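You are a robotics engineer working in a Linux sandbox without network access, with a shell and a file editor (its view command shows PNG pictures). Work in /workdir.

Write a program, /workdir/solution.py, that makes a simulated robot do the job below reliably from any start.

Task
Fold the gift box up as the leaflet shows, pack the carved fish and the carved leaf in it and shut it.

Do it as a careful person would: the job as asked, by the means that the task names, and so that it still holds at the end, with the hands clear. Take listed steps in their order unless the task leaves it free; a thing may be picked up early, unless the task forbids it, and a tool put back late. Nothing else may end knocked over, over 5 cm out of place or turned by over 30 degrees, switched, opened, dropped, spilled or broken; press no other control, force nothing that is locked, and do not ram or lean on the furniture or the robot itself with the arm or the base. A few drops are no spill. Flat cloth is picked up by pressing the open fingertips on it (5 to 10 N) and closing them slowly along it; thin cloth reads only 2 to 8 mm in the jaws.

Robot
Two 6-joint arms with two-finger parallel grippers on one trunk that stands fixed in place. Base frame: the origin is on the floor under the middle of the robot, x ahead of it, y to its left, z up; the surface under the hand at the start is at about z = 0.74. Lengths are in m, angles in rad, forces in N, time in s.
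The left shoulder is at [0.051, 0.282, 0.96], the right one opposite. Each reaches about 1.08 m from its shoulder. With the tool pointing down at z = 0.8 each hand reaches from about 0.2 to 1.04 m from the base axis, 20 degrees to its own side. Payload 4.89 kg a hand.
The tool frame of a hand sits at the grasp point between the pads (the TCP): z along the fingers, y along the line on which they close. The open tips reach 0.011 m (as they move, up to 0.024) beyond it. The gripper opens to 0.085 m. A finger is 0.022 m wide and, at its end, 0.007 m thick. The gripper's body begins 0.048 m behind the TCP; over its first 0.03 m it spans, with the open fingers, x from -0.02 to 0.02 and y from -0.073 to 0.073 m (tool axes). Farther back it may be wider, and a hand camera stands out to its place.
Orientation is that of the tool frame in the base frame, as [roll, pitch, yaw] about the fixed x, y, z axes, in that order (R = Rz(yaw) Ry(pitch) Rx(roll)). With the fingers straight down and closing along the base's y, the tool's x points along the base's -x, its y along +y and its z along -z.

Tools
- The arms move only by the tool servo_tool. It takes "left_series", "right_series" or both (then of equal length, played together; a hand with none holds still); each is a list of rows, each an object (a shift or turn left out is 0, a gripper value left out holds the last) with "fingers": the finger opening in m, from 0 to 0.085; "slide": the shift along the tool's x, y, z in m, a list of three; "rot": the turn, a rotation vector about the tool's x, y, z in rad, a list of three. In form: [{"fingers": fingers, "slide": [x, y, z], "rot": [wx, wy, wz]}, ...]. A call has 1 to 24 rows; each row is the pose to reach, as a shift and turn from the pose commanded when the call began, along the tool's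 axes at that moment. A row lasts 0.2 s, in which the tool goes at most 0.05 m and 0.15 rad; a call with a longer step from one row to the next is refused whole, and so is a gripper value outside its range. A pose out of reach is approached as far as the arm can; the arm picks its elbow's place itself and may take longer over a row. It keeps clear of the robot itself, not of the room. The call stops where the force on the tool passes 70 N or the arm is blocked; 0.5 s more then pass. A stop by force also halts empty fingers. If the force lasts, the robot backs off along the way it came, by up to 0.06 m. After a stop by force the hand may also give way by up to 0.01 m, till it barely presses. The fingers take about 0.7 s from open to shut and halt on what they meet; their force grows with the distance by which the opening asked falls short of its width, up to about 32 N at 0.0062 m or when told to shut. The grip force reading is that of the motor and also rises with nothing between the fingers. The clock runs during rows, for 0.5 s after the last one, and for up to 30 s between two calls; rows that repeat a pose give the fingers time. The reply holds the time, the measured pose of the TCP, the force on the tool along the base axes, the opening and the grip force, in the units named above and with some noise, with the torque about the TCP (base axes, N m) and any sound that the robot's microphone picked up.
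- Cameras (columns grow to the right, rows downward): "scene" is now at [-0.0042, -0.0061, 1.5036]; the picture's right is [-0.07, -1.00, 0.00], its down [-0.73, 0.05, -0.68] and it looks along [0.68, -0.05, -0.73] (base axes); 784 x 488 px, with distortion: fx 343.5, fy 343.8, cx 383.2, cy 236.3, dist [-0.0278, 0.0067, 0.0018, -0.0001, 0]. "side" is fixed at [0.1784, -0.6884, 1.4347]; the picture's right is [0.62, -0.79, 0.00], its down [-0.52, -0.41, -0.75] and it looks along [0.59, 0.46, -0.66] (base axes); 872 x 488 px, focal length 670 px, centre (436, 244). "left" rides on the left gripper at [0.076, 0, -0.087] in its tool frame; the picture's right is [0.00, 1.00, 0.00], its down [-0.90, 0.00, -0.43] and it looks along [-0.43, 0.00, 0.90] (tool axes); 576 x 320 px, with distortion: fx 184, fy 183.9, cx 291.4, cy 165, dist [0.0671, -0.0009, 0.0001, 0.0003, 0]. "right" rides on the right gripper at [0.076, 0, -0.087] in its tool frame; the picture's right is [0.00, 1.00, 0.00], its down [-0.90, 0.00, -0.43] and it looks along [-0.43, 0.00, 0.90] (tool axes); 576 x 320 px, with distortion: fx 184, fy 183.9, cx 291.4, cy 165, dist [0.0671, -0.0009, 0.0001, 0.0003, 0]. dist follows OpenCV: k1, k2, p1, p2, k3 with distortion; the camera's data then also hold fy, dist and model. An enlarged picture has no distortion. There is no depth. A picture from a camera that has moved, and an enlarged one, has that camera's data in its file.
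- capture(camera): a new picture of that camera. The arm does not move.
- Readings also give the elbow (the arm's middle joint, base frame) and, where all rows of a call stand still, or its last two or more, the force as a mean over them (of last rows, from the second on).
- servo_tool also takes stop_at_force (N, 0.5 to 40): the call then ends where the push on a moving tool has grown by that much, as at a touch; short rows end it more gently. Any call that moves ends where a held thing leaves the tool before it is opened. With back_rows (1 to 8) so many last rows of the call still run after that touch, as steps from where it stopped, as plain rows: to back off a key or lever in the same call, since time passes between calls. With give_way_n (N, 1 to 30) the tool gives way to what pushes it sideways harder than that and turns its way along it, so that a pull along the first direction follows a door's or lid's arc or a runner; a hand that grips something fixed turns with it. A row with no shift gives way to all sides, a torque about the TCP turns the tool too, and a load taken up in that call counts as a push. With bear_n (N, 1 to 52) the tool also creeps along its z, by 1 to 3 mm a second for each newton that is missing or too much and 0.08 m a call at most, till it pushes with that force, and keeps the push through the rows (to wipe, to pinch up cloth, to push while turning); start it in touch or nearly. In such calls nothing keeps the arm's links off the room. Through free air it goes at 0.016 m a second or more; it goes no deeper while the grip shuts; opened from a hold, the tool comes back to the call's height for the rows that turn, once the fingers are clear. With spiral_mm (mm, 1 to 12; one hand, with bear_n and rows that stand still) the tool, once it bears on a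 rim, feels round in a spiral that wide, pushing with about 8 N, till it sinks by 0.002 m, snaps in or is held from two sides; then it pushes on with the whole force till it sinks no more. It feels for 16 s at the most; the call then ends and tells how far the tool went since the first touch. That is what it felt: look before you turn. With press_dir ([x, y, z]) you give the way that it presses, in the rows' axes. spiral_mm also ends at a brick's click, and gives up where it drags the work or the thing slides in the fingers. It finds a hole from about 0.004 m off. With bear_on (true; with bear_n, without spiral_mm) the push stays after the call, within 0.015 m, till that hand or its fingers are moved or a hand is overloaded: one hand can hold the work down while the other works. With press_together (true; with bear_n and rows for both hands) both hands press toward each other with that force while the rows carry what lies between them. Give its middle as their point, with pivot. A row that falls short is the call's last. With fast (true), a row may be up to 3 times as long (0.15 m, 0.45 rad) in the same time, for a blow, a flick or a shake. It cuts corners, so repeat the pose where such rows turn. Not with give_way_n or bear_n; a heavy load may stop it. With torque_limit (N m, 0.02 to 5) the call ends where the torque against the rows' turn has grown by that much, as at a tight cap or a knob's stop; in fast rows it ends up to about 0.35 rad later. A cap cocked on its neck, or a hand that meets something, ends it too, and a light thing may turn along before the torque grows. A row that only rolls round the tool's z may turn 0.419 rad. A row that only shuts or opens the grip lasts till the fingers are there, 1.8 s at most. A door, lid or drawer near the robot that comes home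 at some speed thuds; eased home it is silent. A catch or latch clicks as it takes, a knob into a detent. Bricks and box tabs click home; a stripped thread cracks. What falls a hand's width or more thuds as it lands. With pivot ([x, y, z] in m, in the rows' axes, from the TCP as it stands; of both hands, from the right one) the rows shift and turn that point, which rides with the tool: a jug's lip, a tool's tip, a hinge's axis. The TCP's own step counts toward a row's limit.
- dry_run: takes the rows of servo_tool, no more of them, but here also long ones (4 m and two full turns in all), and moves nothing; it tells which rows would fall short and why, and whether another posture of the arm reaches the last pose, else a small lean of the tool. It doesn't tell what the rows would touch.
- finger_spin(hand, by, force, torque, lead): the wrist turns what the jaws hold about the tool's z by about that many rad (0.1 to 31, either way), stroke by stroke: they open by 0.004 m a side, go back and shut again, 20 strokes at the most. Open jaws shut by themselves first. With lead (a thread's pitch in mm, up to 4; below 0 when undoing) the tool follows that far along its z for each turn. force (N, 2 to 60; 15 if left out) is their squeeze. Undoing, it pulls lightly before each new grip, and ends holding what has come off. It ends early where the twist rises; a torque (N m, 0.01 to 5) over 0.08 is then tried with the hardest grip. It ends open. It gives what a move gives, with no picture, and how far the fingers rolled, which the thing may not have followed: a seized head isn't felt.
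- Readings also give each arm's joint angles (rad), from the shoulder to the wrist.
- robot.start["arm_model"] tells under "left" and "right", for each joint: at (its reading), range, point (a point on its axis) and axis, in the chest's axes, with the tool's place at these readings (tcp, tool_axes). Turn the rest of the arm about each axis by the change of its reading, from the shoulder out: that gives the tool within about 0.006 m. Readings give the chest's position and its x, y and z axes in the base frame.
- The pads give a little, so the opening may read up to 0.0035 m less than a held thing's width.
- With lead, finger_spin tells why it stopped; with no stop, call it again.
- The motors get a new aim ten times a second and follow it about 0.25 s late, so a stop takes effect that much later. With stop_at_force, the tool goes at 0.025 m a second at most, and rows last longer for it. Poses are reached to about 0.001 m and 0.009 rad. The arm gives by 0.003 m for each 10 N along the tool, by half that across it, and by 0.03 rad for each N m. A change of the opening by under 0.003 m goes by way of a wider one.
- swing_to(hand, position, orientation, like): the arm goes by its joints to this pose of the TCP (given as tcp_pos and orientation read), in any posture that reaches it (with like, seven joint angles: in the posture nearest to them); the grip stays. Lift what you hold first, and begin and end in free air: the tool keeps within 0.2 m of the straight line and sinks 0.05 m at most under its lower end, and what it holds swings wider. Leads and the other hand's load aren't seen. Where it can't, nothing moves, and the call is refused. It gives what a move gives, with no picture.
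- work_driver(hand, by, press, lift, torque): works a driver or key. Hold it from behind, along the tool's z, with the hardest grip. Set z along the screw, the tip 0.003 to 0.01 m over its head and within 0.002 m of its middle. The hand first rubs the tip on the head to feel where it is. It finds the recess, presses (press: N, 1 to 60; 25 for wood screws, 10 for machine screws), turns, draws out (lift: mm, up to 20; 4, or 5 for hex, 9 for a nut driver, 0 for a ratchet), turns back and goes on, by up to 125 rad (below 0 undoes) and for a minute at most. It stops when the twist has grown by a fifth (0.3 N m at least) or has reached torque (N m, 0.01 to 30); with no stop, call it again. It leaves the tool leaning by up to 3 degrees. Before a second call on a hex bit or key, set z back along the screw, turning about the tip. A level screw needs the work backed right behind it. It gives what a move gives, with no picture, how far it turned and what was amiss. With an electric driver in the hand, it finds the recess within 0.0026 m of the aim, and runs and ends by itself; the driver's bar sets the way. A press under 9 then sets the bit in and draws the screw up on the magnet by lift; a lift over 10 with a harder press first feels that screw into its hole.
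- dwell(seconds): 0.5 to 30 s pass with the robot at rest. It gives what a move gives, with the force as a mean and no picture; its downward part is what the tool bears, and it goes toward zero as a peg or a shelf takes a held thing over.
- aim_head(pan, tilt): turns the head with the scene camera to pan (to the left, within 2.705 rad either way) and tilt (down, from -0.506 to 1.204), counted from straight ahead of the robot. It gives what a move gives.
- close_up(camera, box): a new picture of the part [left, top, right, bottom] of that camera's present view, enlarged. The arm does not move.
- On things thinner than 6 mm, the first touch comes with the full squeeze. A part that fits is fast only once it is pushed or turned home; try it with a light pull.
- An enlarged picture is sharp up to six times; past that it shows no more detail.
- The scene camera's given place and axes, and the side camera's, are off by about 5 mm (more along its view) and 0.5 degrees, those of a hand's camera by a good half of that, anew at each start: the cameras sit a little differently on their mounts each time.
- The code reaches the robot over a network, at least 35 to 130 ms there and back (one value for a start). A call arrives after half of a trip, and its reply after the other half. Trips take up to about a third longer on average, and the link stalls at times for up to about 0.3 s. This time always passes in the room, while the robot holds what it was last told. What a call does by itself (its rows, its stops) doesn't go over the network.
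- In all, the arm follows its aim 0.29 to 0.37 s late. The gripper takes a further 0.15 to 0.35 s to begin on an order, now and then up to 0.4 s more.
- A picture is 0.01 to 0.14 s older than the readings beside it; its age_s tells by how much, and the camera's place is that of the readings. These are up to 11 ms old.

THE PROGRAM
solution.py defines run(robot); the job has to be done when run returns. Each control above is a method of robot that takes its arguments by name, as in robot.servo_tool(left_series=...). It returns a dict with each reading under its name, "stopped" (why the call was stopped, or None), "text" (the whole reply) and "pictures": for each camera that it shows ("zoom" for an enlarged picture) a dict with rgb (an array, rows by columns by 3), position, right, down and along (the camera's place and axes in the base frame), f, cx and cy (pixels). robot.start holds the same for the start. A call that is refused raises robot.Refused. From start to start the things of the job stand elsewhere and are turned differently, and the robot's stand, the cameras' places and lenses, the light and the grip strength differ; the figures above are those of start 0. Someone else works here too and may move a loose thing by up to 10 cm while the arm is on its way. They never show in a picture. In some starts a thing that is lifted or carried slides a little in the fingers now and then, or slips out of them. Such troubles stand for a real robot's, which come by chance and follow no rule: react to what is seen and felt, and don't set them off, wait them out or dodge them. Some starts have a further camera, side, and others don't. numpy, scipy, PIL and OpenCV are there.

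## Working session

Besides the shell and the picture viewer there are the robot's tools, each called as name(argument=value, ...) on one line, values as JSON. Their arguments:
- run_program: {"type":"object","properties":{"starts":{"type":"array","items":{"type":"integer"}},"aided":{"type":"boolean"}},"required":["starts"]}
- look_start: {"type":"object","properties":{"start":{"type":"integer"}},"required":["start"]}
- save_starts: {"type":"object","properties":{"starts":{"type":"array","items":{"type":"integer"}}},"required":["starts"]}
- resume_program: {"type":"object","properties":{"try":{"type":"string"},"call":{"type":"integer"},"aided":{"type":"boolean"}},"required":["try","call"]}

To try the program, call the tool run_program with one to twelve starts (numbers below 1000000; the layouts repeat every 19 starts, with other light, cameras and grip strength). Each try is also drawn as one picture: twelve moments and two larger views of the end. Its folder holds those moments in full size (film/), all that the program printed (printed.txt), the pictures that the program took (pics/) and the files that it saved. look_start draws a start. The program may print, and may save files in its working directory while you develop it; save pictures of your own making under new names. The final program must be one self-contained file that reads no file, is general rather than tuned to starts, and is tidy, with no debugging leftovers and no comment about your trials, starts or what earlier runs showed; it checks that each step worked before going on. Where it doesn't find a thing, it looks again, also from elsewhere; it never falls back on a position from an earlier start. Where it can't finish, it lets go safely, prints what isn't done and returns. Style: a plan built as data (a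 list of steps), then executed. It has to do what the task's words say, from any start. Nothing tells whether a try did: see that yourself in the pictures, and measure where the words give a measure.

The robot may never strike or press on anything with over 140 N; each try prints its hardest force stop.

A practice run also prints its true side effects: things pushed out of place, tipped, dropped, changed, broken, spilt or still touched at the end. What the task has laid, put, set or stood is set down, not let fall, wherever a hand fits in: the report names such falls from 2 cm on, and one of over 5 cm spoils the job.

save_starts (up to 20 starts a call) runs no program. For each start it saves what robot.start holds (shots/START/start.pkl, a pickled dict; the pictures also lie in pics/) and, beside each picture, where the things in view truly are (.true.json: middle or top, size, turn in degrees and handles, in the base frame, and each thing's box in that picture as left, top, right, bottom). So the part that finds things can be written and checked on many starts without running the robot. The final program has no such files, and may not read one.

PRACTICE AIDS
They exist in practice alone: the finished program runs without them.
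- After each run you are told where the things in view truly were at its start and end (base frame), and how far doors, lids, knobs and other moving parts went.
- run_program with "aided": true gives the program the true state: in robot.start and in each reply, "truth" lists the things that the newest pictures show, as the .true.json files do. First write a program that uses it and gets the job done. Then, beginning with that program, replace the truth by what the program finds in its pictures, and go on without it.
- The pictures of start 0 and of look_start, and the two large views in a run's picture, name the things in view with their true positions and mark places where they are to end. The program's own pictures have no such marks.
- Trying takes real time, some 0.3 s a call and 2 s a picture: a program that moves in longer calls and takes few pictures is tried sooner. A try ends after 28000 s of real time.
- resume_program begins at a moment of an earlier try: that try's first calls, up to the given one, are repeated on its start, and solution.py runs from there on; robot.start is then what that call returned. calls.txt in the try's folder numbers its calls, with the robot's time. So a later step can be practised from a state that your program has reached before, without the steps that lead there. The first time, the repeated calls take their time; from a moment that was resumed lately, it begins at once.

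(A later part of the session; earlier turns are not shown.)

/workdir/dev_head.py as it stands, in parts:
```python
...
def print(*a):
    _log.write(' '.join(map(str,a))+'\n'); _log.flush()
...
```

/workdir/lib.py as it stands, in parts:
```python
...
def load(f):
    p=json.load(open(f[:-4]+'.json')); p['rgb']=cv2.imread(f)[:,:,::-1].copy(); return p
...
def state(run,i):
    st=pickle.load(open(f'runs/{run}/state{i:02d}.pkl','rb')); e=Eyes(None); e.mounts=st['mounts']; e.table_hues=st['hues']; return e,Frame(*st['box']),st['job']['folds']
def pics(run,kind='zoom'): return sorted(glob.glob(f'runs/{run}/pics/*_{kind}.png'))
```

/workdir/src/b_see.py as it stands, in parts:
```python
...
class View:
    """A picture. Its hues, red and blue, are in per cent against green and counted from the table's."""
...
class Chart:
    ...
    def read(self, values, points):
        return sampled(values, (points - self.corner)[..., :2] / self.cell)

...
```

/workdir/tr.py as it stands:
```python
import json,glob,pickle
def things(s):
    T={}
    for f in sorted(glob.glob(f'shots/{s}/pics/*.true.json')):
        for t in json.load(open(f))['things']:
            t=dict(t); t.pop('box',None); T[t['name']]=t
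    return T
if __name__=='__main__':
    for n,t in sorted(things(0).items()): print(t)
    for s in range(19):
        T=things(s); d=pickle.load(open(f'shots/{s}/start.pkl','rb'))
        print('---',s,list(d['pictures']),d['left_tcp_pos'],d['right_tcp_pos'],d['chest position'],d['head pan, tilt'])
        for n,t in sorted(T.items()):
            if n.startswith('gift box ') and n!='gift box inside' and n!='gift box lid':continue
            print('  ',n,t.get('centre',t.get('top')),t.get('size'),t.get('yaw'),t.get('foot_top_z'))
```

run_program(starts=[20,21,22,23,24,25,26,30], aided=true)

```text
start 20: the program ran to its end; ended at 456 s after 247 calls; force stops 0; side effects: none; picture: runs/036_start20/film.png
truly, at the start (base frame, m): gift box middle [0.817, -0.163, 0.741], turned -31.0 degrees; carved fish middle [0.633, 0.214, 0.758], turned -175.0 degrees; gift box inside top [0.817, -0.162, 0.743], turned -31.0 degrees; carved leaf middle [0.641, 0.13, 0.758], turned -175.0 degrees; duster middle [0.686, 0.349, 0.758], its own corners [[0.747, 0.411, 0.741], [0.788, 0.293, 0.753], [0.56, 0.288, 0.741], [0.644, 0.456, 0.741]], 34% lying open; orange t-shirt middle [0.891, 0.327, 0.783], its own corners (two of the hem, then the upper outer ends) [[0.9, 0.233, 0.744], [0.874, 0.337, 0.742], [1.019, 0.247, 0.752], [0.825, 0.262, 0.741]], the middle of its top edge [0.924, 0.437, 0.744], 12% lying open; gift box left front ear middle [0.676, -0.186, 0.741], turned to -0.0 degrees (shut 90.0, open 0.0); gift box inner wall middle [0.745, -0.284, 0.741], turned to 0.0 degrees (shut 90.0, open 0.0); order board middle [0.636, 0.172, 0.744], turned -175.0 degrees; gift box wall top middle [0.758, -0.262, 0.741], turned to -0.0 degrees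 (shut 90.0, open 0.0); gift box front wall middle [0.771, -0.24, 0.741], turned to -0.0 degrees (shut 90.0, open 0.0); gift box left side middle [0.723, -0.107, 0.741], turned to 0.0 degrees (shut 90.0, open 0.0); gift box right front ear middle [0.863, -0.298, 0.741], turned to -0.0 degrees (shut 90.0, open 0.0); gift box left back ear middle [0.768, -0.031, 0.741], turned to 0.0 degrees (shut 90.0, open 0.0)
truly, at the end (base frame, m): gift box middle [0.628, -0.106, 0.741], turned -90.0 degrees; carved fish middle [0.626, -0.141, 0.752], turned 151.0 degrees; gift box inside top [0.63, -0.106, 0.743], turned -90.0 degrees; carved leaf middle [0.641, 0.13, 0.758], turned -175.0 degrees; duster middle [0.686, 0.349, 0.758], its own corners [[0.747, 0.411, 0.741], [0.788, 0.293, 0.753], [0.56, 0.288, 0.741], [0.644, 0.456, 0.741]], 34% lying open; gift box right front ear middle [0.565, -0.164, 0.765], turned to 89.6 degrees (shut 90.0, open 0.0); gift box right side middle [0.628, -0.193, 0.764], turned to 89.0 degrees (shut 90.0, open 0.0); gift box wall top middle [0.565, -0.106, 0.787], turned to 86.1 degrees (shut 90.0, open 0.0); order board middle [0.636, 0.172, 0.744], turned -175.0 degrees; gift box front wall middle [0.561, -0.106, 0.764], turned to 89.4 degrees (shut 90.0, open 0.0); gift box inner wall middle [0.568, -0.106, 0.765], turned to 92.9 degrees (shut 90.0, open 0.0); gift box right back ear middle [0.691, -0.168, 0.764], turned to 91.2 degrees (shut 90.0, open 0.0); gift box right lid wing middle [0.777, -0.201, 0.814], turned to 43.1 degrees (shut 90.0, open 0.0); gift box left front ear middle [0.565, -0.048, 0.765], turned to 89.6 degrees (shut 90.0, open 0.0)
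truly, parts that move: gift box left front ear turns from 90 (shut) to 0 (open) degrees: -0 at the start, -78.9 to 159.2 on the way, 89.6 at the end; gift box inner wall turns from 90 (shut) to 0 (open) degrees: 0 at the start, 0 to 108.4 on the way, 92.9 at the end; gift box wall top turns from 90 (shut) to 0 (open) degrees: -0 at the start, -0 to 119.4 on the way, 86.1 at the end; gift box front wall turns from 90 (shut) to 0 (open) degrees: -0 at the start, -0 to 90.6 on the way, 89.4 at the end; gift box left side turns from 90 (shut) to 0 (open) degrees: 0 at the start, -0.1 to 161.3 on the way, 89 at the end; gift box right front ear turns from 90 (shut) to 0 (open) degrees: -0 at the start, -78.9 to 157.8 on the way, 89.6 at the end; gift box left back ear turns from 90 (shut) to 0 (open) degrees: 0 at the start, -78.8 to 172 on the way, 92.2 at the end; gift box right side turns from 90 (shut) to 0 (open) degrees: 0 at the start, -0.1 to 161.5 on the way, 89 at the end

start 21: the program ran to its end; ended at 427 s after 243 calls; force stops 0; side effects: none; picture: runs/036_start21/film.png
truly, at the start (base frame, m): gift box middle [0.727, -0.179, 0.741], turned -98.0 degrees; carved fish middle [0.675, 0.096, 0.758], turned -63.0 degrees; gift box inside top [0.728, -0.179, 0.743], turned -98.0 degrees; carved leaf middle [0.748, 0.136, 0.758], turned -63.0 degrees; duster middle [0.686, 0.349, 0.758], its own corners [[0.747, 0.412, 0.741], [0.788, 0.293, 0.753], [0.56, 0.288, 0.741], [0.644, 0.456, 0.741]], 34% lying open; order board middle [0.712, 0.115, 0.744], turned -63.0 degrees; gift box right front ear middle [0.62, -0.274, 0.741], turned to -0.0 degrees (shut 90.0, open 0.0); orange t-shirt middle [0.891, 0.327, 0.783], its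 own corners (two of the hem, then the upper outer ends) [[0.9, 0.233, 0.744], [0.874, 0.337, 0.742], [1.019, 0.247, 0.752], [0.825, 0.263, 0.741]], the middle of its top edge [0.924, 0.437, 0.744], 12% lying open; gift box right side middle [0.711, -0.287, 0.741], turned to 0.0 degrees (shut 90.0, open 0.0); gift box wall top middle [0.612, -0.163, 0.741], turned to -0.0 degrees (shut 90.0, open 0.0); gift box front wall middle [0.638, -0.167, 0.741], turned to -0.0 degrees (shut 90.0, open 0.0); gift box inner wall middle [0.587, -0.159, 0.741], turned to 0.0 degrees (shut 90.0, open 0.0); gift box left front ear middle [0.651, -0.058, 0.741], turned to -0.0 degrees (shut 90.0, open 0.0); gift box right back ear middle [0.799, -0.299, 0.741], turned to 0.0 degrees (shut 90.0, open 0.0); gift box left side middle [0.742, -0.071, 0.741], turned to 0.0 degrees (shut 90.0, open 0.0); gift box back wall middle [0.815, -0.191, 0.741], turned to -0.0 degrees (shut 90.0, open 0.0)
truly, at the end (base frame, m): gift box middle [0.631, -0.179, 0.741], turned -90.0 degrees; carved fish middle [0.637, -0.217, 0.752], turned -30.0 degrees; gift box inside top [0.633, -0.179, 0.743], turned -90.0 degrees; carved leaf middle [0.748, 0.136, 0.758], turned -63.0 degrees; gift box right front ear middle [0.568, -0.237, 0.764], turned to 89.6 degrees (shut 90.0, open 0.0); gift box right side middle [0.631, -0.266, 0.764], turned to 89.1 degrees (shut 90.0, open 0.0); duster middle [0.686, 0.349, 0.758], its own corners [[0.747, 0.412, 0.741], [0.788, 0.293, 0.753], [0.56, 0.288, 0.741], [0.644, 0.456, 0.741]], 34% lying open; gift box wall top middle [0.568, -0.179, 0.787], turned to 88.0 degrees (shut 90.0, open 0.0); gift box front wall middle [0.564, -0.179, 0.764], turned to 89.3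 degrees (shut 90.0, open 0.0); gift box inner wall middle [0.572, -0.179, 0.765], turned to 91.1 degrees (shut 90.0, open 0.0); gift box right back ear middle [0.693, -0.241, 0.764], turned to 91.9 degrees (shut 90.0, open 0.0); gift box right lid wing middle [0.78, -0.274, 0.815], turned to 43.8 degrees (shut 90.0, open 0.0); gift box left front ear middle [0.568, -0.121, 0.764], turned to 89.6 degrees (shut 90.0, open 0.0); gift box back wall middle [0.716, -0.18, 0.755], turned to 35.9 degrees (shut 90.0, open 0.0); gift box left side middle [0.632, -0.092, 0.764], turned to 89.1 degrees (shut 90.0, open 0.0); gift box lid middle [0.784, -0.18, 0.804], turned to -0.3 degrees (shut 90.0, open 0.0)
truly, parts that move: gift box right front ear turns from 90 (shut) to 0 (open) degrees: -0 at the start, -78.9 to 156.7 on the way, 89.6 at the end; gift box right side turns from 90 (shut) to 0 (open) degrees: 0 at the start, 0 to 161.5 on the way, 89.1 at the end; gift box wall top turns from 90 (shut) to 0 (open) degrees: -0 at the start, -0 to 117.8 on the way, 88 at the end; gift box front wall turns from 90 (shut) to 0 (open) degrees: -0 at the start, -0 to 90.6 on the way, 89.3 at the end; gift box inner wall turns from 90 (shut) to 0 (open) degrees: 0 at the start, 0 to 108.1 on the way, 91.1 at the end; gift box left front ear turns from 90 (shut) to 0 (open) degrees: -0 at the start, -78.8 to 158.2 on the way, 89.6 at the end; gift box right back ear turns from 90 (shut) to 0 (open) degrees: 0 at the start, -78.9 to 172.1 on the way, 91.9 at the end; gift box left side turns from 90 (shut) to 0 (open) degrees: 0 at the start, 0 to 161.3 on the way, 89.1 at the end

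start 22: the program ran to its end; ended at 482 s after 293 calls; force stops 0; side effects: none; picture: runs/036_start22/film.png
truly, at the start (base frame, m): gift box middle [0.626, -0.177, 0.741], turned -105.0 degrees; carved fish middle [0.669, 0.13, 0.758], turned 151.0 degrees; gift box inside top [0.628, -0.177, 0.743], turned -105.0 degrees; carved leaf middle [0.63, 0.056, 0.758], turned 151.0 degrees; gift box right back ear middle [0.685, -0.304, 0.741], turned to 0.0 degrees (shut 90.0, open 0.0); gift box right lid wing middle [0.772, -0.316, 0.741], turned to 0.0 degrees (shut 90.0, open 0.0); gift box right side middle [0.599, -0.282, 0.741], turned to 0.0 degrees (shut 90.0, open 0.0); gift box lid middle [0.794, -0.22, 0.741], turned to -0.0 degrees (shut 90.0, open 0.0); gift box back wall middle [0.713, -0.199, 0.741], turned to -0.0 degrees (shut 90.0, open 0.0); gift box lid flap middle [0.871, -0.24, 0.741], turned to 0.0 degrees (shut 90.0, open 0.0); order board middle [0.649, 0.093, 0.744], turned 151.0 degrees; gift box right front ear middle [0.51, -0.259, 0.741], turned to -0.0 degrees (shut 90.0, open 0.0); gift box left lid wing middle [0.822, -0.125, 0.741], turned to 0.0 degrees (shut 90.0, open 0.0); gift box left back ear middle [0.74, -0.094, 0.741], turned to 0.0 degrees (shut 90.0, open 0.0); gift box left front ear middle [0.565, -0.048, 0.741], turned to -0.0 degrees (shut 90.0, open 0.0); gift box front wall middle [0.54, -0.154, 0.741], turned to -0.0 degrees (shut 90.0, open 0.0)
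truly, at the end (base frame, m): gift box middle [0.574, -0.22, 0.741], turned -90.0 degrees; carved fish middle [0.571, -0.255, 0.752], turned 149.0 degrees; gift box inside top [0.575, -0.22, 0.743], turned -90.0 degrees; carved leaf middle [0.63, 0.056, 0.758], turned 151.0 degrees; gift box right front ear middle [0.51, -0.278, 0.764], turned to 89.6 degrees (shut 90.0, open 0.0); gift box right side middle [0.573, -0.306, 0.764], turned to 89.1 degrees (shut 90.0, open 0.0); gift box wall top middle [0.51, -0.219, 0.787], turned to 87.7 degrees (shut 90.0, open 0.0); duster middle [0.636, 0.349, 0.758], its own corners [[0.697, 0.412, 0.741], [0.738, 0.293, 0.753], [0.51, 0.288, 0.741], [0.594, 0.456, 0.741]], 34% lying open; gift box front wall middle [0.507, -0.219, 0.764], turned to 89.3 degrees (shut 90.0, open 0.0); gift box inner wall middle [0.514, -0.219, 0.765], turned to 91.3 degrees (shut 90.0, open 0.0); gift box right back ear middle [0.636, -0.281, 0.764], turned to 91.3 degrees (shut 90.0, open 0.0); gift box right lid wing middle [0.722, -0.314, 0.815], turned to 43.4 degrees (shut 90.0, open 0.0); gift box left front ear middle [0.511, -0.161, 0.764], turned to 89.6 degrees (shut 90.0, open 0.0); gift box back wall middle [0.659, -0.22, 0.755], turned to 35.9 degrees (shut 90.0, open 0.0); gift box lid middle [0.727, -0.22, 0.804], turned to -0.3 degrees (shut 90.0, open 0.0); gift box left side middle [0.574, -0.133, 0.764], turned to 89.1 degrees (shut 90.0, open 0.0)
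truly, parts that move: gift box right back ear turns from 90 (shut) to 0 (open) degrees: 0 at the start, -78.9 to 172 on the way, 91.3 at the end; gift box right lid wing turns from 90 (shut) to 0 (open) degrees: 0 at the start, -0.6 to 87.4 on the way, 43.4 at the end; gift box right side turns from 90 (shut) to 0 (open) degrees: 0 at the start, 0 to 161.4 on the way, 89.1 at the end; gift box lid turns from 90 (shut) to 0 (open) degrees: -0 at the start, -0.3 to 12.7 on the way, -0.3 at the end; gift box back wall turns from 90 (shut) to 0 (open) degrees: -0 at the start, -1.1 to 80.8 on the way, 35.9 at the end; gift box lid flap turns from 90 (shut) to 0 (open) degrees: 0 at the start, 0 to 116 on the way, 59 at the end; gift box right front ear turns from 90 (shut) to 0 (open) degrees: -0 at the start, -78.9 to 158.3 on the way, 89.6 at the end; gift box left lid wing turns from 90 (shut) to 0 (open) degrees: 0 at the start, -0.2 to 86.9 on the way, 43.1 at the end

start 23: the program ran to its end; ended at 409 s after 205 calls; force stops 0; side effects: none; picture: runs/036_start23/film.png
truly, at the start (base frame, m): gift box middle [0.632, -0.169, 0.741], turned -125.0 degrees; carved fish middle [0.748, 0.141, 0.758], turned -138.0 degrees; gift box inside top [0.633, -0.17, 0.743], turned -125.0 degrees; carved leaf middle [0.805, 0.079, 0.758], turned -138.0 degrees; gift box right side middle [0.569, -0.259, 0.741], turned to 0.0 degrees (shut 90.0, open 0.0); gift box right front ear middle [0.494, -0.206, 0.741], turned to -0.0 degrees (shut 90.0, open 0.0); gift box right back ear middle [0.642, -0.309, 0.741], turned to 0.0 degrees (shut 90.0, open 0.0); gift box front wall middle [0.558, -0.118, 0.741], turned to -0.0 degrees (shut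 90.0, open 0.0); gift box wall top middle [0.537, -0.103, 0.741], turned to -0.0 degrees (shut 90.0, open 0.0); gift box inner wall middle [0.516, -0.089, 0.741], turned to 0.0 degrees (shut 90.0, open 0.0); gift box back wall middle [0.705, -0.22, 0.741], turned to -0.0 degrees (shut 90.0, open 0.0); gift box right lid wing middle [0.719, -0.351, 0.741], turned to 0.0 degrees (shut 90.0, open 0.0); gift box left side middle [0.694, -0.08, 0.741], turned to 0.0 degrees (shut 90.0, open 0.0); gift box left front ear middle [0.619, -0.027, 0.741], turned to -0.0 degrees (shut 90.0, open 0.0); gift box lid middle [0.774, -0.269, 0.741], turned to -0.0 degrees (shut 90.0, open 0.0); gift box left back ear middle [0.767, -0.131, 0.741], turned to 0.0 degrees (shut 90.0, open 0.0)
truly, at the end (base frame, m): gift box middle [0.531, -0.146, 0.741], turned -91.0 degrees; carved fish middle [0.528, -0.18, 0.752], turned 150.0 degrees; gift box inside top [0.533, -0.146, 0.743], turned -91.0 degrees; carved leaf middle [0.532, -0.108, 0.752], turned 150.0 degrees; duster middle [0.586, 0.349, 0.758], its own corners [[0.647, 0.411, 0.741], [0.688, 0.293, 0.753], [0.46, 0.288, 0.741], [0.544, 0.456, 0.741]], 34% lying open; gift box right lid wing middle [0.531, -0.228, 0.77], turned to 87.4 degrees (shut 90.0, open 0.0); gift box right side middle [0.529, -0.232, 0.764], turned to 89.1 degrees (shut 90.0, open 0.0); gift box right front ear middle [0.466, -0.203, 0.764], turned to 89.6 degrees (shut 90.0, open 0.0); gift box right back ear middle [0.592, -0.208, 0.764], turned to 91.9 degrees (shut 90.0, open 0.0); gift box wall top middle [0.467, -0.144, 0.787], turned to 88.0 degrees (shut 90.0, open 0.0); gift box lid middle [0.535, -0.146, 0.787], turned to 89.0 degrees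 (shut 90.0, open 0.0); gift box lid flap middle [0.474, -0.144, 0.769], turned to 91.1 degrees (shut 90.0, open 0.0); gift box inner wall middle [0.471, -0.144, 0.765], turned to 91.1 degrees (shut 90.0, open 0.0); gift box front wall middle [0.464, -0.144, 0.764], turned to 89.3 degrees (shut 90.0, open 0.0); gift box back wall middle [0.597, -0.147, 0.764], turned to 90.6 degrees (shut 90.0, open 0.0); orange t-shirt middle [0.791, 0.327, 0.783], its own corners (two of the hem, then the upper outer ends) [[0.8, 0.233, 0.744], [0.774, 0.337, 0.742], [0.919, 0.247, 0.752], [0.725, 0.262, 0.741]], the middle of its top edge [0.824, 0.437, 0.744], 12% lying open
truly, parts that move: gift box right side turns from 90 (shut) to 0 (open) degrees: 0 at the start, -0.1 to 161.5 on the way, 89.1 at the end; gift box right front ear turns from 90 (shut) to 0 (open) degrees: -0 at the start, -78.9 to 159.5 on the way, 89.6 at the end; gift box right back ear turns from 90 (shut) to 0 (open) degrees: 0 at the start, -78.9 to 172 on the way, 91.9 at the end; gift box front wall turns from 90 (shut) to 0 (open) degrees: -0 at the start, -0 to 90.6 on the way, 89.3 at the end; gift box wall top turns from 90 (shut) to 0 (open) degrees: -0 at the start, -0 to 116.7 on the way, 88 at the end; gift box inner wall turns from 90 (shut) to 0 (open) degrees: 0 at the start, 0 to 108.9 on the way, 91.1 at the end; gift box back wall turns from 90 (shut) to 0 (open) degrees: -0 at the start, -1.1 to 90.6 on the way, 90.6 at the end; gift box right lid wing turns from 90 (shut) to 0 (open) degrees: 0 at the start, -0.5 to 96.2 on the way, 87.4 at the end

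start 24: the program ran to its end; ended at 417 s after 206 calls; force stops 0; side effects: none; picture: runs/036_start24/film.png
truly, at the start (base frame, m): gift box middle [0.697, -0.148, 0.741], turned -113.0 degrees; carved fish middle [0.797, 0.194, 0.758], turned -149.0 degrees; gift box inside top [0.698, -0.149, 0.743], turned -113.0 degrees; carved leaf middle [0.842, 0.123, 0.758], turned -149.0 degrees; gift box right side middle [0.654, -0.249, 0.741], turned to 0.0 degrees (shut 90.0, open 0.0); gift box right front ear middle [0.569, -0.212, 0.741], turned to -0.0 degrees (shut 90.0, open 0.0); gift box front wall middle [0.614, -0.113, 0.741], turned to -0.0 degrees (shut 90.0, open 0.0); duster middle [0.686, 0.399, 0.758], its own corners [[0.747, 0.461, 0.741], [0.788, 0.343, 0.753], [0.56, 0.338, 0.741], [0.644, 0.506, 0.741]], 34% lying open; gift box wall top middle [0.591, -0.103, 0.741], turned to -0.0 degrees (shut 90.0, open 0.0); gift box right back ear middle [0.735, -0.283, 0.741], turned to 0.0 degrees (shut 90.0, open 0.0); gift box inner wall middle [0.567, -0.093, 0.741], turned to 0.0 degrees (shut 90.0, open 0.0); gift box back wall middle [0.779, -0.183, 0.741], turned to -0.0 degrees (shut 90.0, open 0.0); gift box left side middle [0.739, -0.048, 0.741], turned to 0.0 degrees (shut 90.0, open 0.0); gift box right lid wing middle [0.82, -0.308, 0.741], turned to 0.0 degrees (shut 90.0, open 0.0); gift box left front ear middle [0.655, -0.012, 0.741], turned to -0.0 degrees (shut 90.0, open 0.0); order board middle [0.819, 0.158, 0.744], turned -149.0 degrees
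truly, at the end (base frame, m): gift box middle [0.629, -0.094, 0.741], turned -91.0 degrees; carved fish middle [0.626, -0.131, 0.752], turned 148.0 degrees; gift box inside top [0.631, -0.094, 0.743], turned -91.0 degrees; carved leaf middle [0.631, -0.058, 0.752], turned 146.0 degrees; duster middle [0.686, 0.399, 0.758], its own corners [[0.747, 0.461, 0.741], [0.788, 0.343, 0.753], [0.56, 0.338, 0.741], [0.644, 0.506, 0.741]], 34% lying open; gift box right front ear middle [0.565, -0.151, 0.764], turned to 89.6 degrees (shut 90.0, open 0.0); gift box right lid wing middle [0.629, -0.177, 0.77], turned to 87.4 degrees (shut 90.0, open 0.0); gift box right side middle [0.628, -0.181, 0.764], turned to 89.0 degrees (shut 90.0, open 0.0); gift box wall top middle [0.566, -0.093, 0.787], turned to 86.2 degrees (shut 90.0, open 0.0); gift box lid flap middle [0.573, -0.093, 0.769], turned to 90.9 degrees (shut 90.0, open 0.0); gift box front wall middle [0.562, -0.093, 0.764], turned to 89.3 degrees (shut 90.0, open 0.0); gift box inner wall middle [0.57, -0.093, 0.765], turned to 92.9 degrees (shut 90.0, open 0.0); gift box right back ear middle [0.691, -0.157, 0.764], turned to 91.9 degrees (shut 90.0, open 0.0); gift box lid middle [0.634, -0.094, 0.787], turned to 89.3 degrees (shut 90.0, open 0.0)
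truly, parts that move: gift box right side turns from 90 (shut) to 0 (open) degrees: 0 at the start, 0 to 161.1 on the way, 89 at the end; gift box right front ear turns from 90 (shut) to 0 (open) degrees: -0 at the start, -78.9 to 156 on the way, 89.6 at the end; gift box front wall turns from 90 (shut) to 0 (open) degrees: -0 at the start, -0 to 90.6 on the way, 89.3 at the end; gift box wall top turns from 90 (shut) to 0 (open) degrees: -0 at the start, -0 to 117.7 on the way, 86.2 at the end; gift box right back ear turns from 90 (shut) to 0 (open) degrees: 0 at the start, -78.9 to 172 on the way, 91.9 at the end; gift box inner wall turns from 90 (shut) to 0 (open) degrees: 0 at the start, 0 to 109 on the way, 92.9 at the end; gift box back wall turns from 90 (shut) to 0 (open) degrees: -0 at the start, -1.1 to 90.6 on the way, 90.6 at the end; gift box left side turns from 90 (shut) to 0 (open) degrees: 0 at the start, 0 to 161.4 on the way, 89 at the end

start 25: the program ran to its end; ended at 611 s after 347 calls; force stops 0; side effects: none; picture: runs/036_start25/film.png
truly, at the start (base frame, m): gift box middle [0.78, -0.177, 0.741], turned -86.0 degrees; carved fish middle [0.623, 0.059, 0.758], turned -6.0 degrees; gift box inside top [0.782, -0.177, 0.743], turned -86.0 degrees; carved leaf middle [0.631, 0.142, 0.758], turned -6.0 degrees; order board middle [0.628, 0.1, 0.744], turned -6.0 degrees; gift box right front ear middle [0.696, -0.292, 0.741], turned to -0.0 degrees (shut 90.0, open 0.0); gift box inner wall middle [0.64, -0.187, 0.741], turned to 0.0 degrees (shut 90.0, open 0.0); gift box wall top middle [0.665, -0.185, 0.741], turned to -0.0 degrees (shut 90.0, open 0.0); gift box right side middle [0.788, -0.286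, 0.741], turned to 0.0 degrees (shut 90.0, open 0.0); duster middle [0.686, 0.349, 0.758], its own corners [[0.747, 0.411, 0.741], [0.788, 0.293, 0.753], [0.56, 0.288, 0.741], [0.644, 0.456, 0.741]], 34% lying open; gift box front wall middle [0.691, -0.183, 0.741], turned to -0.0 degrees (shut 90.0, open 0.0); gift box left front ear middle [0.681, -0.075, 0.741], turned to -0.0 degrees (shut 90.0, open 0.0); gift box left side middle [0.772, -0.068, 0.741], turned to 0.0 degrees (shut 90.0, open 0.0); orange t-shirt middle [0.891, 0.327, 0.783], its own corners (two of the hem, then the upper outer ends) [[0.9, 0.233, 0.744], [0.874, 0.337, 0.742], [1.019, 0.247, 0.752], [0.825, 0.262, 0.741]], the middle of its top edge [0.924, 0.437, 0.744], 12% lying open; gift box right back ear middle [0.876, -0.279, 0.741], turned to 0.0 degrees (shut 90.0, open 0.0); gift box left back ear middle [0.861, -0.062, 0.741], turned to 0.0 degrees (shut 90.0, open 0.0)
truly, at the end (base frame, m): gift box middle [0.629, -0.19, 0.741], turned -91.0 degrees; carved fish middle [0.62, 0.054, 0.758], turned -6.0 degrees; gift box inside top [0.631, -0.19, 0.743], turned -91.0 degrees; carved leaf middle [0.631, 0.142, 0.758], turned -6.0 degrees; gift box right front ear middle [0.565, -0.248, 0.764], turned to 89.6 degrees (shut 90.0, open 0.0); gift box right side middle [0.629, -0.277, 0.764], turned to 89.1 degrees (shut 90.0, open 0.0); gift box wall top middle [0.566, -0.189, 0.787], turned to 88.1 degrees (shut 90.0, open 0.0); duster middle [0.686, 0.349, 0.758], its own corners [[0.747, 0.411, 0.741], [0.788, 0.293, 0.753], [0.56, 0.288, 0.741], [0.644, 0.456, 0.741]], 34% lying open; gift box front wall middle [0.562, -0.189, 0.764], turned to 89.3 degrees (shut 90.0, open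 0.0); gift box inner wall middle [0.57, -0.189, 0.765], turned to 91.0 degrees (shut 90.0, open 0.0); gift box right back ear middle [0.691, -0.252, 0.764], turned to 91.5 degrees (shut 90.0, open 0.0); gift box right lid wing middle [0.778, -0.285, 0.814], turned to 43.6 degrees (shut 90.0, open 0.0); gift box left front ear middle [0.566, -0.131, 0.764], turned to 89.6 degrees (shut 90.0, open 0.0); gift box back wall middle [0.714, -0.191, 0.755], turned to 35.3 degrees (shut 90.0, open 0.0); gift box left side middle [0.63, -0.103, 0.764], turned to 89.1 degrees (shut 90.0, open 0.0); gift box lid middle [0.783, -0.191, 0.803], turned to -0.6 degrees (shut 90.0, open 0.0)
truly, parts that move: gift box right front ear turns from 90 (shut) to 0 (open) degrees: -0 at the start, -78.9 to 156.8 on the way, 89.6 at the end; gift box inner wall turns from 90 (shut) to 0 (open) degrees: 0 at the start, 0 to 107.2 on the way, 91 at the end; gift box wall top turns from 90 (shut) to 0 (open) degrees: -0 at the start, -0 to 115.5 on the way, 88.1 at the end; gift box right side turns from 90 (shut) to 0 (open) degrees: 0 at the start, -0.1 to 161.2 on the way, 89.1 at the end; gift box front wall turns from 90 (shut) to 0 (open) degrees: -0 at the start, -0 to 90.6 on the way, 89.3 at the end; gift box left front ear turns from 90 (shut) to 0 (open) degrees: -0 at the start, -78.1 to 156.3 on the way, 89.6 at the end; gift box left side turns from 90 (shut) to 0 (open) degrees: 0 at the start, 0 to 160.9 on the way, 89.1 at the end; gift box right back ear turns from 90 (shut) to 0 (open) degrees: 0 at the start, -78.9 to 172 on the way, 91.5 at the end

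start 26: the program ran to its end; ended at 407 s after 238 calls; force stops 0; side effects: none; picture: runs/036_start26/film.png
truly, at the start (base frame, m): gift box middle [0.58, -0.108, 0.741], turned -78.0 degrees; carved fish middle [0.581, 0.277, 0.758], turned 93.0 degrees; gift box inside top [0.582, -0.107, 0.743], turned -78.0 degrees; carved leaf middle [0.497, 0.271, 0.758], turned 93.0 degrees; order board middle [0.539, 0.275, 0.744], turned 93.0 degrees; gift box right front ear middle [0.513, -0.233, 0.741], turned to -0.0 degrees (shut 90.0, open 0.0); gift box front wall middle [0.493, -0.126, 0.741], turned to -0.0 degrees (shut 90.0, open 0.0); gift box right side middle [0.603, -0.214, 0.741], turned to 0.0 degrees (shut 90.0, open 0.0); gift box wall top middle [0.467, -0.131, 0.741], turned to -0.0 degrees (shut 90.0, open 0.0); gift box inner wall middle [0.443, -0.137, 0.741], turned to -0.0 degrees (shut 90.0, open 0.0); duster middle [0.586, 0.449, 0.758], its own corners [[0.647, 0.511, 0.741], [0.688, 0.393, 0.753], [0.46, 0.388, 0.741], [0.544, 0.556, 0.741]], 34% lying open; orange t-shirt middle [0.791, 0.427, 0.783], its own corners (two of the hem, then the upper outer ends) [[0.8, 0.333, 0.744], [0.774, 0.437, 0.742], [0.919, 0.347, 0.752], [0.725, 0.362, 0.741]], the middle of its top edge [0.824, 0.537, 0.744], 12% lying open; gift box right back ear middle [0.689, -0.196, 0.741], turned to 0.0 degrees (shut 90.0, open 0.0); gift box back wall middle [0.668, -0.089, 0.741], turned to -0.0 degrees (shut 90.0, open 0.0); gift box left front ear middle [0.468, -0.02, 0.741], turned to -0.0 degrees (shut 90.0, open 0.0); gift box left side middle [0.558, -0.001, 0.741], turned to 0.0 degrees (shut 90.0, open 0.0)
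truly, at the end (base frame, m): gift box middle [0.525, -0.028, 0.741], turned -91.0 degrees; carved fish middle [0.521, -0.064, 0.752], turned 149.0 degrees; gift box inside top [0.526, -0.028, 0.743], turned -91.0 degrees; carved leaf middle [0.497, 0.271, 0.758], turned 93.0 degrees; duster middle [0.586, 0.449, 0.758], its own corners [[0.647, 0.511, 0.741], [0.688, 0.393, 0.753], [0.46, 0.388, 0.741], [0.544, 0.556, 0.741]], 34% lying open; order board middle [0.539, 0.275, 0.744], turned 93.0 degrees; orange t-shirt middle [0.791, 0.427, 0.783], its own corners (two of the hem, then the upper outer ends) [[0.8, 0.333, 0.744], [0.774, 0.437, 0.742], [0.919, 0.347, 0.752], [0.725, 0.362, 0.741]], the middle of its top edge [0.824, 0.537, 0.744], 12% lying open; gift box right side middle [0.524, -0.115, 0.764], turned to 89.2 degrees (shut 90.0, open 0.0); gift box right lid wing middle [0.674, -0.124, 0.814], turned to 43.1 degrees (shut 90.0, open 0.0); gift box right front ear middle [0.461, -0.086, 0.764], turned to 89.6 degrees (shut 90.0, open 0.0); gift box right back ear middle [0.586, -0.09, 0.764], turned to 92.3 degrees (shut 90.0, open 0.0); gift box left side middle [0.526, 0.059, 0.764], turned to 89.2 degrees (shut 90.0, open 0.0); gift box wall top middle [0.461, -0.027, 0.787], turned to 89.7 degrees (shut 90.0, open 0.0); gift box left lid wing middle [0.675, 0.065, 0.814], turned to 44.0 degrees (shut 90.0, open 0.0)
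truly, parts that move: gift box right front ear turns from 90 (shut) to 0 (open) degrees: -0 at the start, -78.9 to 156.9 on the way, 89.6 at the end; gift box front wall turns from 90 (shut) to 0 (open) degrees: -0 at the start, -0 to 90.6 on the way, 89.3 at the end; gift box right side turns from 90 (shut) to 0 (open) degrees: 0 at the start, 0 to 161.5 on the way, 89.2 at the end; gift box wall top turns from 90 (shut) to 0 (open) degrees: -0 at the start, -0 to 116.8 on the way, 89.7 at the end; gift box inner wall turns from 90 (shut) to 0 (open) degrees: -0 at the start, -0 to 109.1 on the way, 89.4 at the end; gift box right back ear turns from 90 (shut) to 0 (open) degrees: 0 at the start, -78.8 to 172 on the way, 92.3 at the end; gift box back wall turns from 90 (shut) to 0 (open) degrees: -0 at the start, -1.1 to 80 on the way, 35.2 at the end; gift box left front ear turns from 90 (shut) to 0 (open) degrees: -0 at the start, -78.9 to 159 on the way, 89.6 at the end

start 30: the program ran to its end; ended at 430 s after 218 calls; force stops 0; side effects: none; picture: runs/036_start30/film.png
truly, at the start (base frame, m): gift box middle [0.675, -0.216, 0.741], turned -87.0 degrees; carved fish middle [0.656, 0.084, 0.758], turned -175.0 degrees; gift box inside top [0.677, -0.216, 0.743], turned -87.0 degrees; carved leaf middle [0.665, 0.001, 0.758], turned -175.0 degrees; order board middle [0.66, 0.042, 0.744], turned -175.0 degrees; gift box left front ear middle [0.578, -0.112, 0.741], turned to -0.0 degrees (shut 90.0, open 0.0); duster middle [0.636, 0.299, 0.758], its own corners [[0.697, 0.362, 0.741], [0.738, 0.243, 0.753], [0.51, 0.238, 0.741], [0.594, 0.406, 0.741]], 34% lying open; gift box left side middle [0.67, -0.107, 0.741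], turned to 0.0 degrees (shut 90.0, open 0.0); gift box right front ear middle [0.588, -0.33, 0.741], turned to -0.0 degrees (shut 90.0, open 0.0); gift box right side middle [0.68, -0.326, 0.741], turned to 0.0 degrees (shut 90.0, open 0.0); gift box left back ear middle [0.759, -0.104, 0.741], turned to 0.0 degrees (shut 90.0, open 0.0); gift box right back ear middle [0.769, -0.321, 0.741], turned to 0.0 degrees (shut 90.0, open 0.0); gift box front wall middle [0.586, -0.221, 0.741], turned to -0.0 degrees (shut 90.0, open 0.0); gift box wall top middle [0.56, -0.222, 0.741], turned to -0.0 degrees (shut 90.0, open 0.0); gift box inner wall middle [0.535, -0.223, 0.741], turned to 0.0 degrees (shut 90.0, open 0.0); orange t-shirt middle [0.841, 0.277, 0.783], its own corners (two of the hem, then the upper outer ends) [[0.85, 0.183, 0.744], [0.824, 0.287, 0.742], [0.969, 0.197, 0.752], [0.775, 0.213, 0.741]], the middle of its top edge [0.874, 0.387, 0.744], 12% lying open
truly, at the end (base frame, m): gift box middle [0.585, -0.238, 0.741], turned -91.0 degrees; gift box inside top [0.587, -0.238, 0.743], turned -91.0 degrees; carved leaf middle [0.585, -0.202, 0.752], turned 150.0 degrees; gift box right front ear middle [0.521, -0.295, 0.764], turned to 89.6 degrees (shut 90.0, open 0.0); gift box right lid wing middle [0.586, -0.32, 0.77], turned to 87.4 degrees (shut 90.0, open 0.0); gift box right side middle [0.584, -0.324, 0.764], turned to 89.0 degrees (shut 90.0, open 0.0); gift box wall top middle [0.522, -0.237, 0.787], turned to 86.3 degrees (shut 90.0, open 0.0); gift box lid flap middle [0.529, -0.237, 0.768], turned to 90.8 degrees (shut 90.0, open 0.0); gift box front wall middle [0.518, -0.237, 0.764], turned to 89.3 degrees (shut 90.0, open 0.0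); gift box inner wall middle [0.525, -0.237, 0.765], turned to 92.8 degrees (shut 90.0, open 0.0); gift box lid middle [0.59, -0.238, 0.786], turned to 89.5 degrees (shut 90.0, open 0.0); duster middle [0.636, 0.299, 0.758], its own corners [[0.697, 0.362, 0.741], [0.738, 0.243, 0.753], [0.51, 0.238, 0.741], [0.594, 0.406, 0.741]], 34% lying open; gift box right back ear middle [0.647, -0.3, 0.764], turned to 90.6 degrees (shut 90.0, open 0.0); gift box left front ear middle [0.522, -0.179, 0.764], turned to 89.6 degrees (shut 90.0, open 0.0); gift box back wall middle [0.652, -0.238, 0.764], turned to 90.6 degrees (shut 90.0, open 0.0); gift box left lid wing middle [0.588, -0.155, 0.77], turned to 87.4 degrees (shut 90.0, open 0.0)
truly, parts that move: gift box left front ear turns from 90 (shut) to 0 (open) degrees: -0 at the start, -78.9 to 148.1 on the way, 89.6 at the end; gift box left side turns from 90 (shut) to 0 (open) degrees: 0 at the start, 0 to 161.4 on the way, 89 at the end; gift box right front ear turns from 90 (shut) to 0 (open) degrees: -0 at the start, -78.9 to 160 on the way, 89.6 at the end; gift box right side turns from 90 (shut) to 0 (open) degrees: 0 at the start, 0 to 161.2 on the way, 89 at the end; gift box left back ear turns from 90 (shut) to 0 (open) degrees: 0 at the start, -78.9 to 172 on the way, 93 at the end; gift box right back ear turns from 90 (shut) to 0 (open) degrees: 0 at the start, -78.9 to 172 on the way, 90.6 at the end; gift box front wall turns from 90 (shut) to 0 (open) degrees: -0 at the start, -0 to 90.7 on the way, 89.3 at the end; gift box wall top turns from 90 (shut) to 0 (open) degrees: -0 at the start, -0 to 118.5 on the way, 86.3 at the end
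```

```bash
cd /workdir && cp -r src bak/src_036; for d in runs/036*; do echo "## $d"; grep -E "^Could|^Not|^The box|ajar" $d/log.txt | cut -c1-170 | uniq -c; done; for s in 20 22 25; do echo; sed -n '/== 11/,$p' runs/036_start$s/log.txt | grep -E "see|gripped|carried|down|packed|==|left the" | head -16 | cut -c1-150; done
```

```text
## runs/036_start20
      8 Could not pack the fish: the fish is no longer where it was.
      1 Not done: pack the fish; pack the leaf; hold the tray; lower the lid; tuck the wings in; tuck the flap in and shut the lid.
## runs/036_start21
      8 Could not pack the fish: the fish is no longer where it was.
      1 Not done: pack the fish; pack the leaf; hold the tray; lower the lid; tuck the wings in; tuck the flap in and shut the lid.
## runs/036_start22
      1 Could not pack the fish: the fish is no longer where it was.
      1 Could not pack the fish: the fish does not lie still.
      1 Could not pack the fish: a pose is out of reach.
      1 Could not pack the fish: the fish does not lie still.
      2 Could not pack the fish: a pose is out of reach.
      2 Could not pack the fish: the fish does not lie still.
      1 Not done: pack the fish; pack the leaf; hold the tray; lower the lid; tuck the wings in; tuck the flap in and shut the lid.
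## runs/036_start23
      1 [203 409s] ajar {0: 11599, 2: 11525, 4: 11390, 6: 11244, 9: 11016, 12: 10777}: fish[35. -1. 12.] leaf[-37.   1.  12.] box[1.  0.9 1. ] 0.2/0 BW91 LID89 FLAP91 RW87
      1 The box is folded, packed and shut.
## runs/036_start24
      1 [204 416s] ajar {0: 10926, 2: 10855, 4: 10727, 6: 10595, 9: 10383, 12: 10155}: fish[38. -1. 12.] leaf[-35.   2.  12.] box[0.9 1.2 1. ] 0.2/0 LID89 FLAP91 RW87
      1 The box is folded, packed and shut.
## runs/036_start25
      8 Could not pack the fish: the fish does not go into the box.
      1 Not done: pack the fish; pack the leaf; hold the tray; lower the lid; tuck the wings in; tuck the flap in and shut the lid.
## runs/036_start26
      8 Could not pack the fish: the fish is no longer where it was.
      1 Not done: pack the fish; pack the leaf; hold the tray; lower the lid; tuck the wings in; tuck the flap in and shut the lid.
## runs/036_start30
      1 Could not pack the fish: the fish does not lie in its place in the box.
      1 [216 430s] ajar {0: 10087, 2: 10008, 4: 9874, 6: 9735, 9: 9530, 12: 9314}: fish[38. -4. 12.] leaf[-35.  -1.  12.] box[ 0.8 -0.1  1. ] -0.4/0 BW91 LID90 FLAP91 RW87
      1 The box is folded, packed and shut.

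[142 295s] == 11 fold the lid's wings in (497): fish[-319.    5.   18.] leaf[-236.   13.   18.] box[0.5 0.9 1. ] 0.2/0 RW43
     see fish 0.90 [631.2 213.6 759. ] -176
     see fish 0.91 [632.4 214.8 759. ] -174
[147 301s] packed? [-343.1  -48.6   19. ] [-298.4   61.6   19. ]: fish[-320.    6.   18.] leaf[-236.   14.   18.] box[0.4 1.  1. ] 0.1/0 BW36 FLAP56 L
[152 311s] gripped 8.7: l tip[-319.6   -2.9   12.4] F[-0.2  0.   0.1] g41.7 fish[-320.    6.   19.] leaf[-236.   14.   18.] box[0.4 1.  1. ] 0.1/0 BW3
     see fish 0.51 [ 630.8 -142.9  812.9] 148
[155 315s] carried [-0.3 -4.8  0. ]: l tip[33.6 -2.7 65.9] F[-0.4  1.2 -0.2] g41.7 fish[38.  4. 72.] leaf[-235.   14.   18.] box[0.7 1.2 1. ] 0.1/0 BW
[158 322s] down: l tip[32.  -7.9  6.3] F[-0.   0.5  0.5] g41.7 fish[37. -1. 12.] leaf[-235.   14.   18.] box[0.7 1.2 1. ] 0.1/0 BW36 RW43
     see fish 0.42 [ 600.7 -126.7  753. ] -22
     see fish 0.75 [ 622.  -138.8  759. ] 150
     see fish 0.36 [ 604.8 -128.4  759. ] -22
     see fish 0.75 [ 622.  -138.8  759. ] 150
     see fish 0.37 [ 600.  -127.2  759. ] -16
     see fish 0.76 [ 622.  -138.8  759. ] 150
     see fish 0.36 [ 625.2 -135.6  759. ] 160
     see fish 0.75 [ 622.  -138.8  759. ] 150

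[145 290s] == 11 fold the lid's wings in (461): fish[-349.   95.   18.] leaf[-275.   56.   18.] box[0.9 1.3 1. ] 0.2/0 BW36 RW43
     see fish 0.78 [671.2 130.8 759. ] 150
     see fish 0.92 [668.4 130.8 759. ] 152
[150 296s] packed? [-382.4   45.3   19. ] [-309.6  150.9   19. ]: fish[-349.   95.   18.] leaf[-275.   56.   18.] box[0.9 1.3 1. ] 0.2/0 LW43
[155 305s] gripped 8.8: l tip[-354.4   87.7   11.3] F[-0.1  0.1  0.2] g41.4 fish[-349.   96.   19.] leaf[-275.   56.   18.] box[0.9 1.3 1. ] 0.2/0 LW4
     see fish 0.63 [ 578.5 -256.8  813.9] 150
[158 309s] carried [-1.1 -6.5  0. ]: l tip[32.9 -3.2 66.9] F[-0.5 -0.3 -0.2] g41.4 fish[37.  5. 74.] leaf[-275.   57.   18.] box[1.4 1.5 1. ] 0.2/0 BW
[161 317s] down: l tip[31.9 -9.7  5. ] F[ 0.1 -0.3 -0.2] g41.4 fish[36. -1. 13.] leaf[-275.   57.   18.] box[1.4 1.5 1. ] 0.2/0 BW36 RW43
     see fish 0.44 [ 570.8 -256.4  753. ] 146
     see fish 0.48 [828.4 461.2 759. ] -172
     see fish 0.52 [954.  489.2 759. ] 158
     see fish 0.58 [1005.6  513.6  759. ] 156
     see fish 0.65 [1088.   506.8  759. ] -6
     see fish 0.53 [999.2 514.8 759. ] -22
     see fish 0.50 [697.2 511.6 759. ] 10
     see fish 0.55 [906.  515.6 759. ] -6

[137 274s] == 11 fold the lid's wings in (464): fish[-249.   -6.   18.] leaf[-332.    2.   18.] box[0.1 1.8 1. ] 0.1/0 BW36 RW44
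     see fish 0.81 [625.2  58.8 759. ] -6
     see fish 0.91 [624.   57.6 759. ] -6
[142 281s] packed? [-270.   -61.4   19. ] [-225.6   48.8   19. ]: fish[-249.   -6.   18.] leaf[-332.    2.   18.] box[0.1 1.9 1. ] 0.2/0 BW36 FLAP60 L
[147 290s] gripped 9.0: l tip[-246.3    3.7   11.5] F[-0.  -0.  -0.1] g41.5 fish[-247.   -6.   19.] leaf[-332.    2.   18.] box[0.1 1.9 1. ] 0.2/0 BW3
     see fish 0.46 [ 639.  -232.4  814.3] 146
[150 294s] carried [ -4.8 -12.3   0. ]: l tip[32.4 -3.7 67.3] F[-0.6 -0.  -0.9] g41.5 fish[ 27. -12.  74.] leaf[-332.    3.   18.] box[0.4 2.1 1. ] 0.
[152 297s] down: l tip[ 28.6 -14.9  49.1] F[ 0.5  0.3 -0.1] g41.5 fish[ 24. -23.  57.] leaf[-332.    3.   18.] box[0.4 2.1 1. ] 0.1/0 BW36 RW44
     see fish 0.81 [624.   58.8 759. ] -6
     see fish 0.91 [622.8  57.6 759. ] -6
[168 322s] packed? [-270.   -62.5   19. ] [-225.6   47.6   19. ]: fish[-249.   -7.   18.] leaf[-332.    2.   18.] box[0.  1.9 1. ] 0.2/0 BW36 FLAP60 L
[173 332s] gripped 8.7: l tip[-245.7    2.7   12.4] F[ 0.2 -0.  -0.1] g41.5 fish[-247.   -7.   19.] leaf[-332.    2.   18.] box[0.  1.9 1. ] 0.2/0 BW3
     see fish 0.51 [ 638.1 -233.   813.2] 146
[176 336s] carried [ -5.4 -11.6   0. ]: l tip[33.  -3.2 66.2] F[-0.2 -1.2  0.3] g41.5 fish[ 28. -12.  72.] leaf[-332.    2.   18.] box[0.4 2.2 1. ] 0.
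[178 339s] down: l tip[ 28.4 -15.1  49.6] F[-0.6 -0.1 -1.2] g41.5 fish[ 24. -24.  57.] leaf[-332.    2.   18.] box[0.4 2.2 1. ] 0.1/0 BW36 RW44
     see fish 0.80 [624.   58.8 759. ] -6
```

```bash
cd /workdir; cat > t5.py <<'EOF'
exec(open('lib.py').read())
rows=[]
for s in (20,21,22,25,26,30):
    run=f'036_start{s}'; e,box,folds=state(run,12); F=pics(run,'left')
    F=[f for f in F if int(f.split('/')[-1][:3])>20][:3]; print(F)
    row=[]
    for f in F[1:3]:
        v=View(e,'left',load(f)); im=v.picture['rgb'][:,:,::-1]
        m=np.dstack([v.carving['fish'],v.table,v.card]).astype(np.uint8)*255
        row+=[im[:,130:450],m[:,130:450]]
    rows.append(np.hstack(row))
cv2.imwrite('pics/a.png',np.vstack(rows[:4]))
EOF
python t5.py; ls runs/036_start20/pics | grep png | tr '\n' ' '
```

```text
['runs/036_start20/pics/023_left.png', 'runs/036_start20/pics/180_left.png', 'runs/036_start20/pics/189_left.png']
['runs/036_start21/pics/022_left.png', 'runs/036_start21/pics/175_left.png', 'runs/036_start21/pics/184_left.png']
['runs/036_start22/pics/022_left.png', 'runs/036_start22/pics/183_left.png', 'runs/036_start22/pics/192_left.png']
['runs/036_start25/pics/022_left.png', 'runs/036_start25/pics/174_left.png', 'runs/036_start25/pics/183_left.png']
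['runs/036_start26/pics/022_left.png', 'runs/036_start26/pics/169_left.png', 'runs/036_start26/pics/178_left.png']
['runs/036_start30/pics/022_left.png', 'runs/036_start30/pics/175_left.png', 'runs/036_start30/pics/184_left.png']
000_left.png 000_right.png 000_scene.png 000_side.png 002_scene.png 005_left.png 006_right.png 007_zoom.png 014_scene.png 016_left.png 017_right.png 020_left.png 021_right.png 023_left.png 024_right.png 025_zoom.png 026_zoom.png 040_zoom.png 056_zoom.png 064_zoom.png 072_zoom.png 085_zoom.png 093_zoom.png 095_zoom.png 100_zoom.png 128_zoom.png 175_zoom.png 177_zoom.png 178_zoom.png 180_left.png 188_zoom.png 189_left.png 197_left.png 198_zoom.png 199_scene.png 205_zoom.png 206_zoom.png 208_left.png 209_zoom.png 210_scene.png 216_zoom.png 217_zoom.png 219_left.png 220_zoom.png 221_scene.png 227_zoom.png 228_zoom.png 230_left.png 231_zoom.png 232_scene.png 238_zoom.png 239_zoom.png 241_left.png 242_zoom.png 243_scene.png 249_zoom.png 250_zoom.png 252_left.png 253_zoom.png 254_scene.png 260_zoom.png 261_zoom.png 263_left.png 264_zoom.png 265_scene.png 271_zoom.png 272_zoom.png 274_left.png 275_zoom.png 276_scene.png 281_zoom.png 282_scene.png 
```

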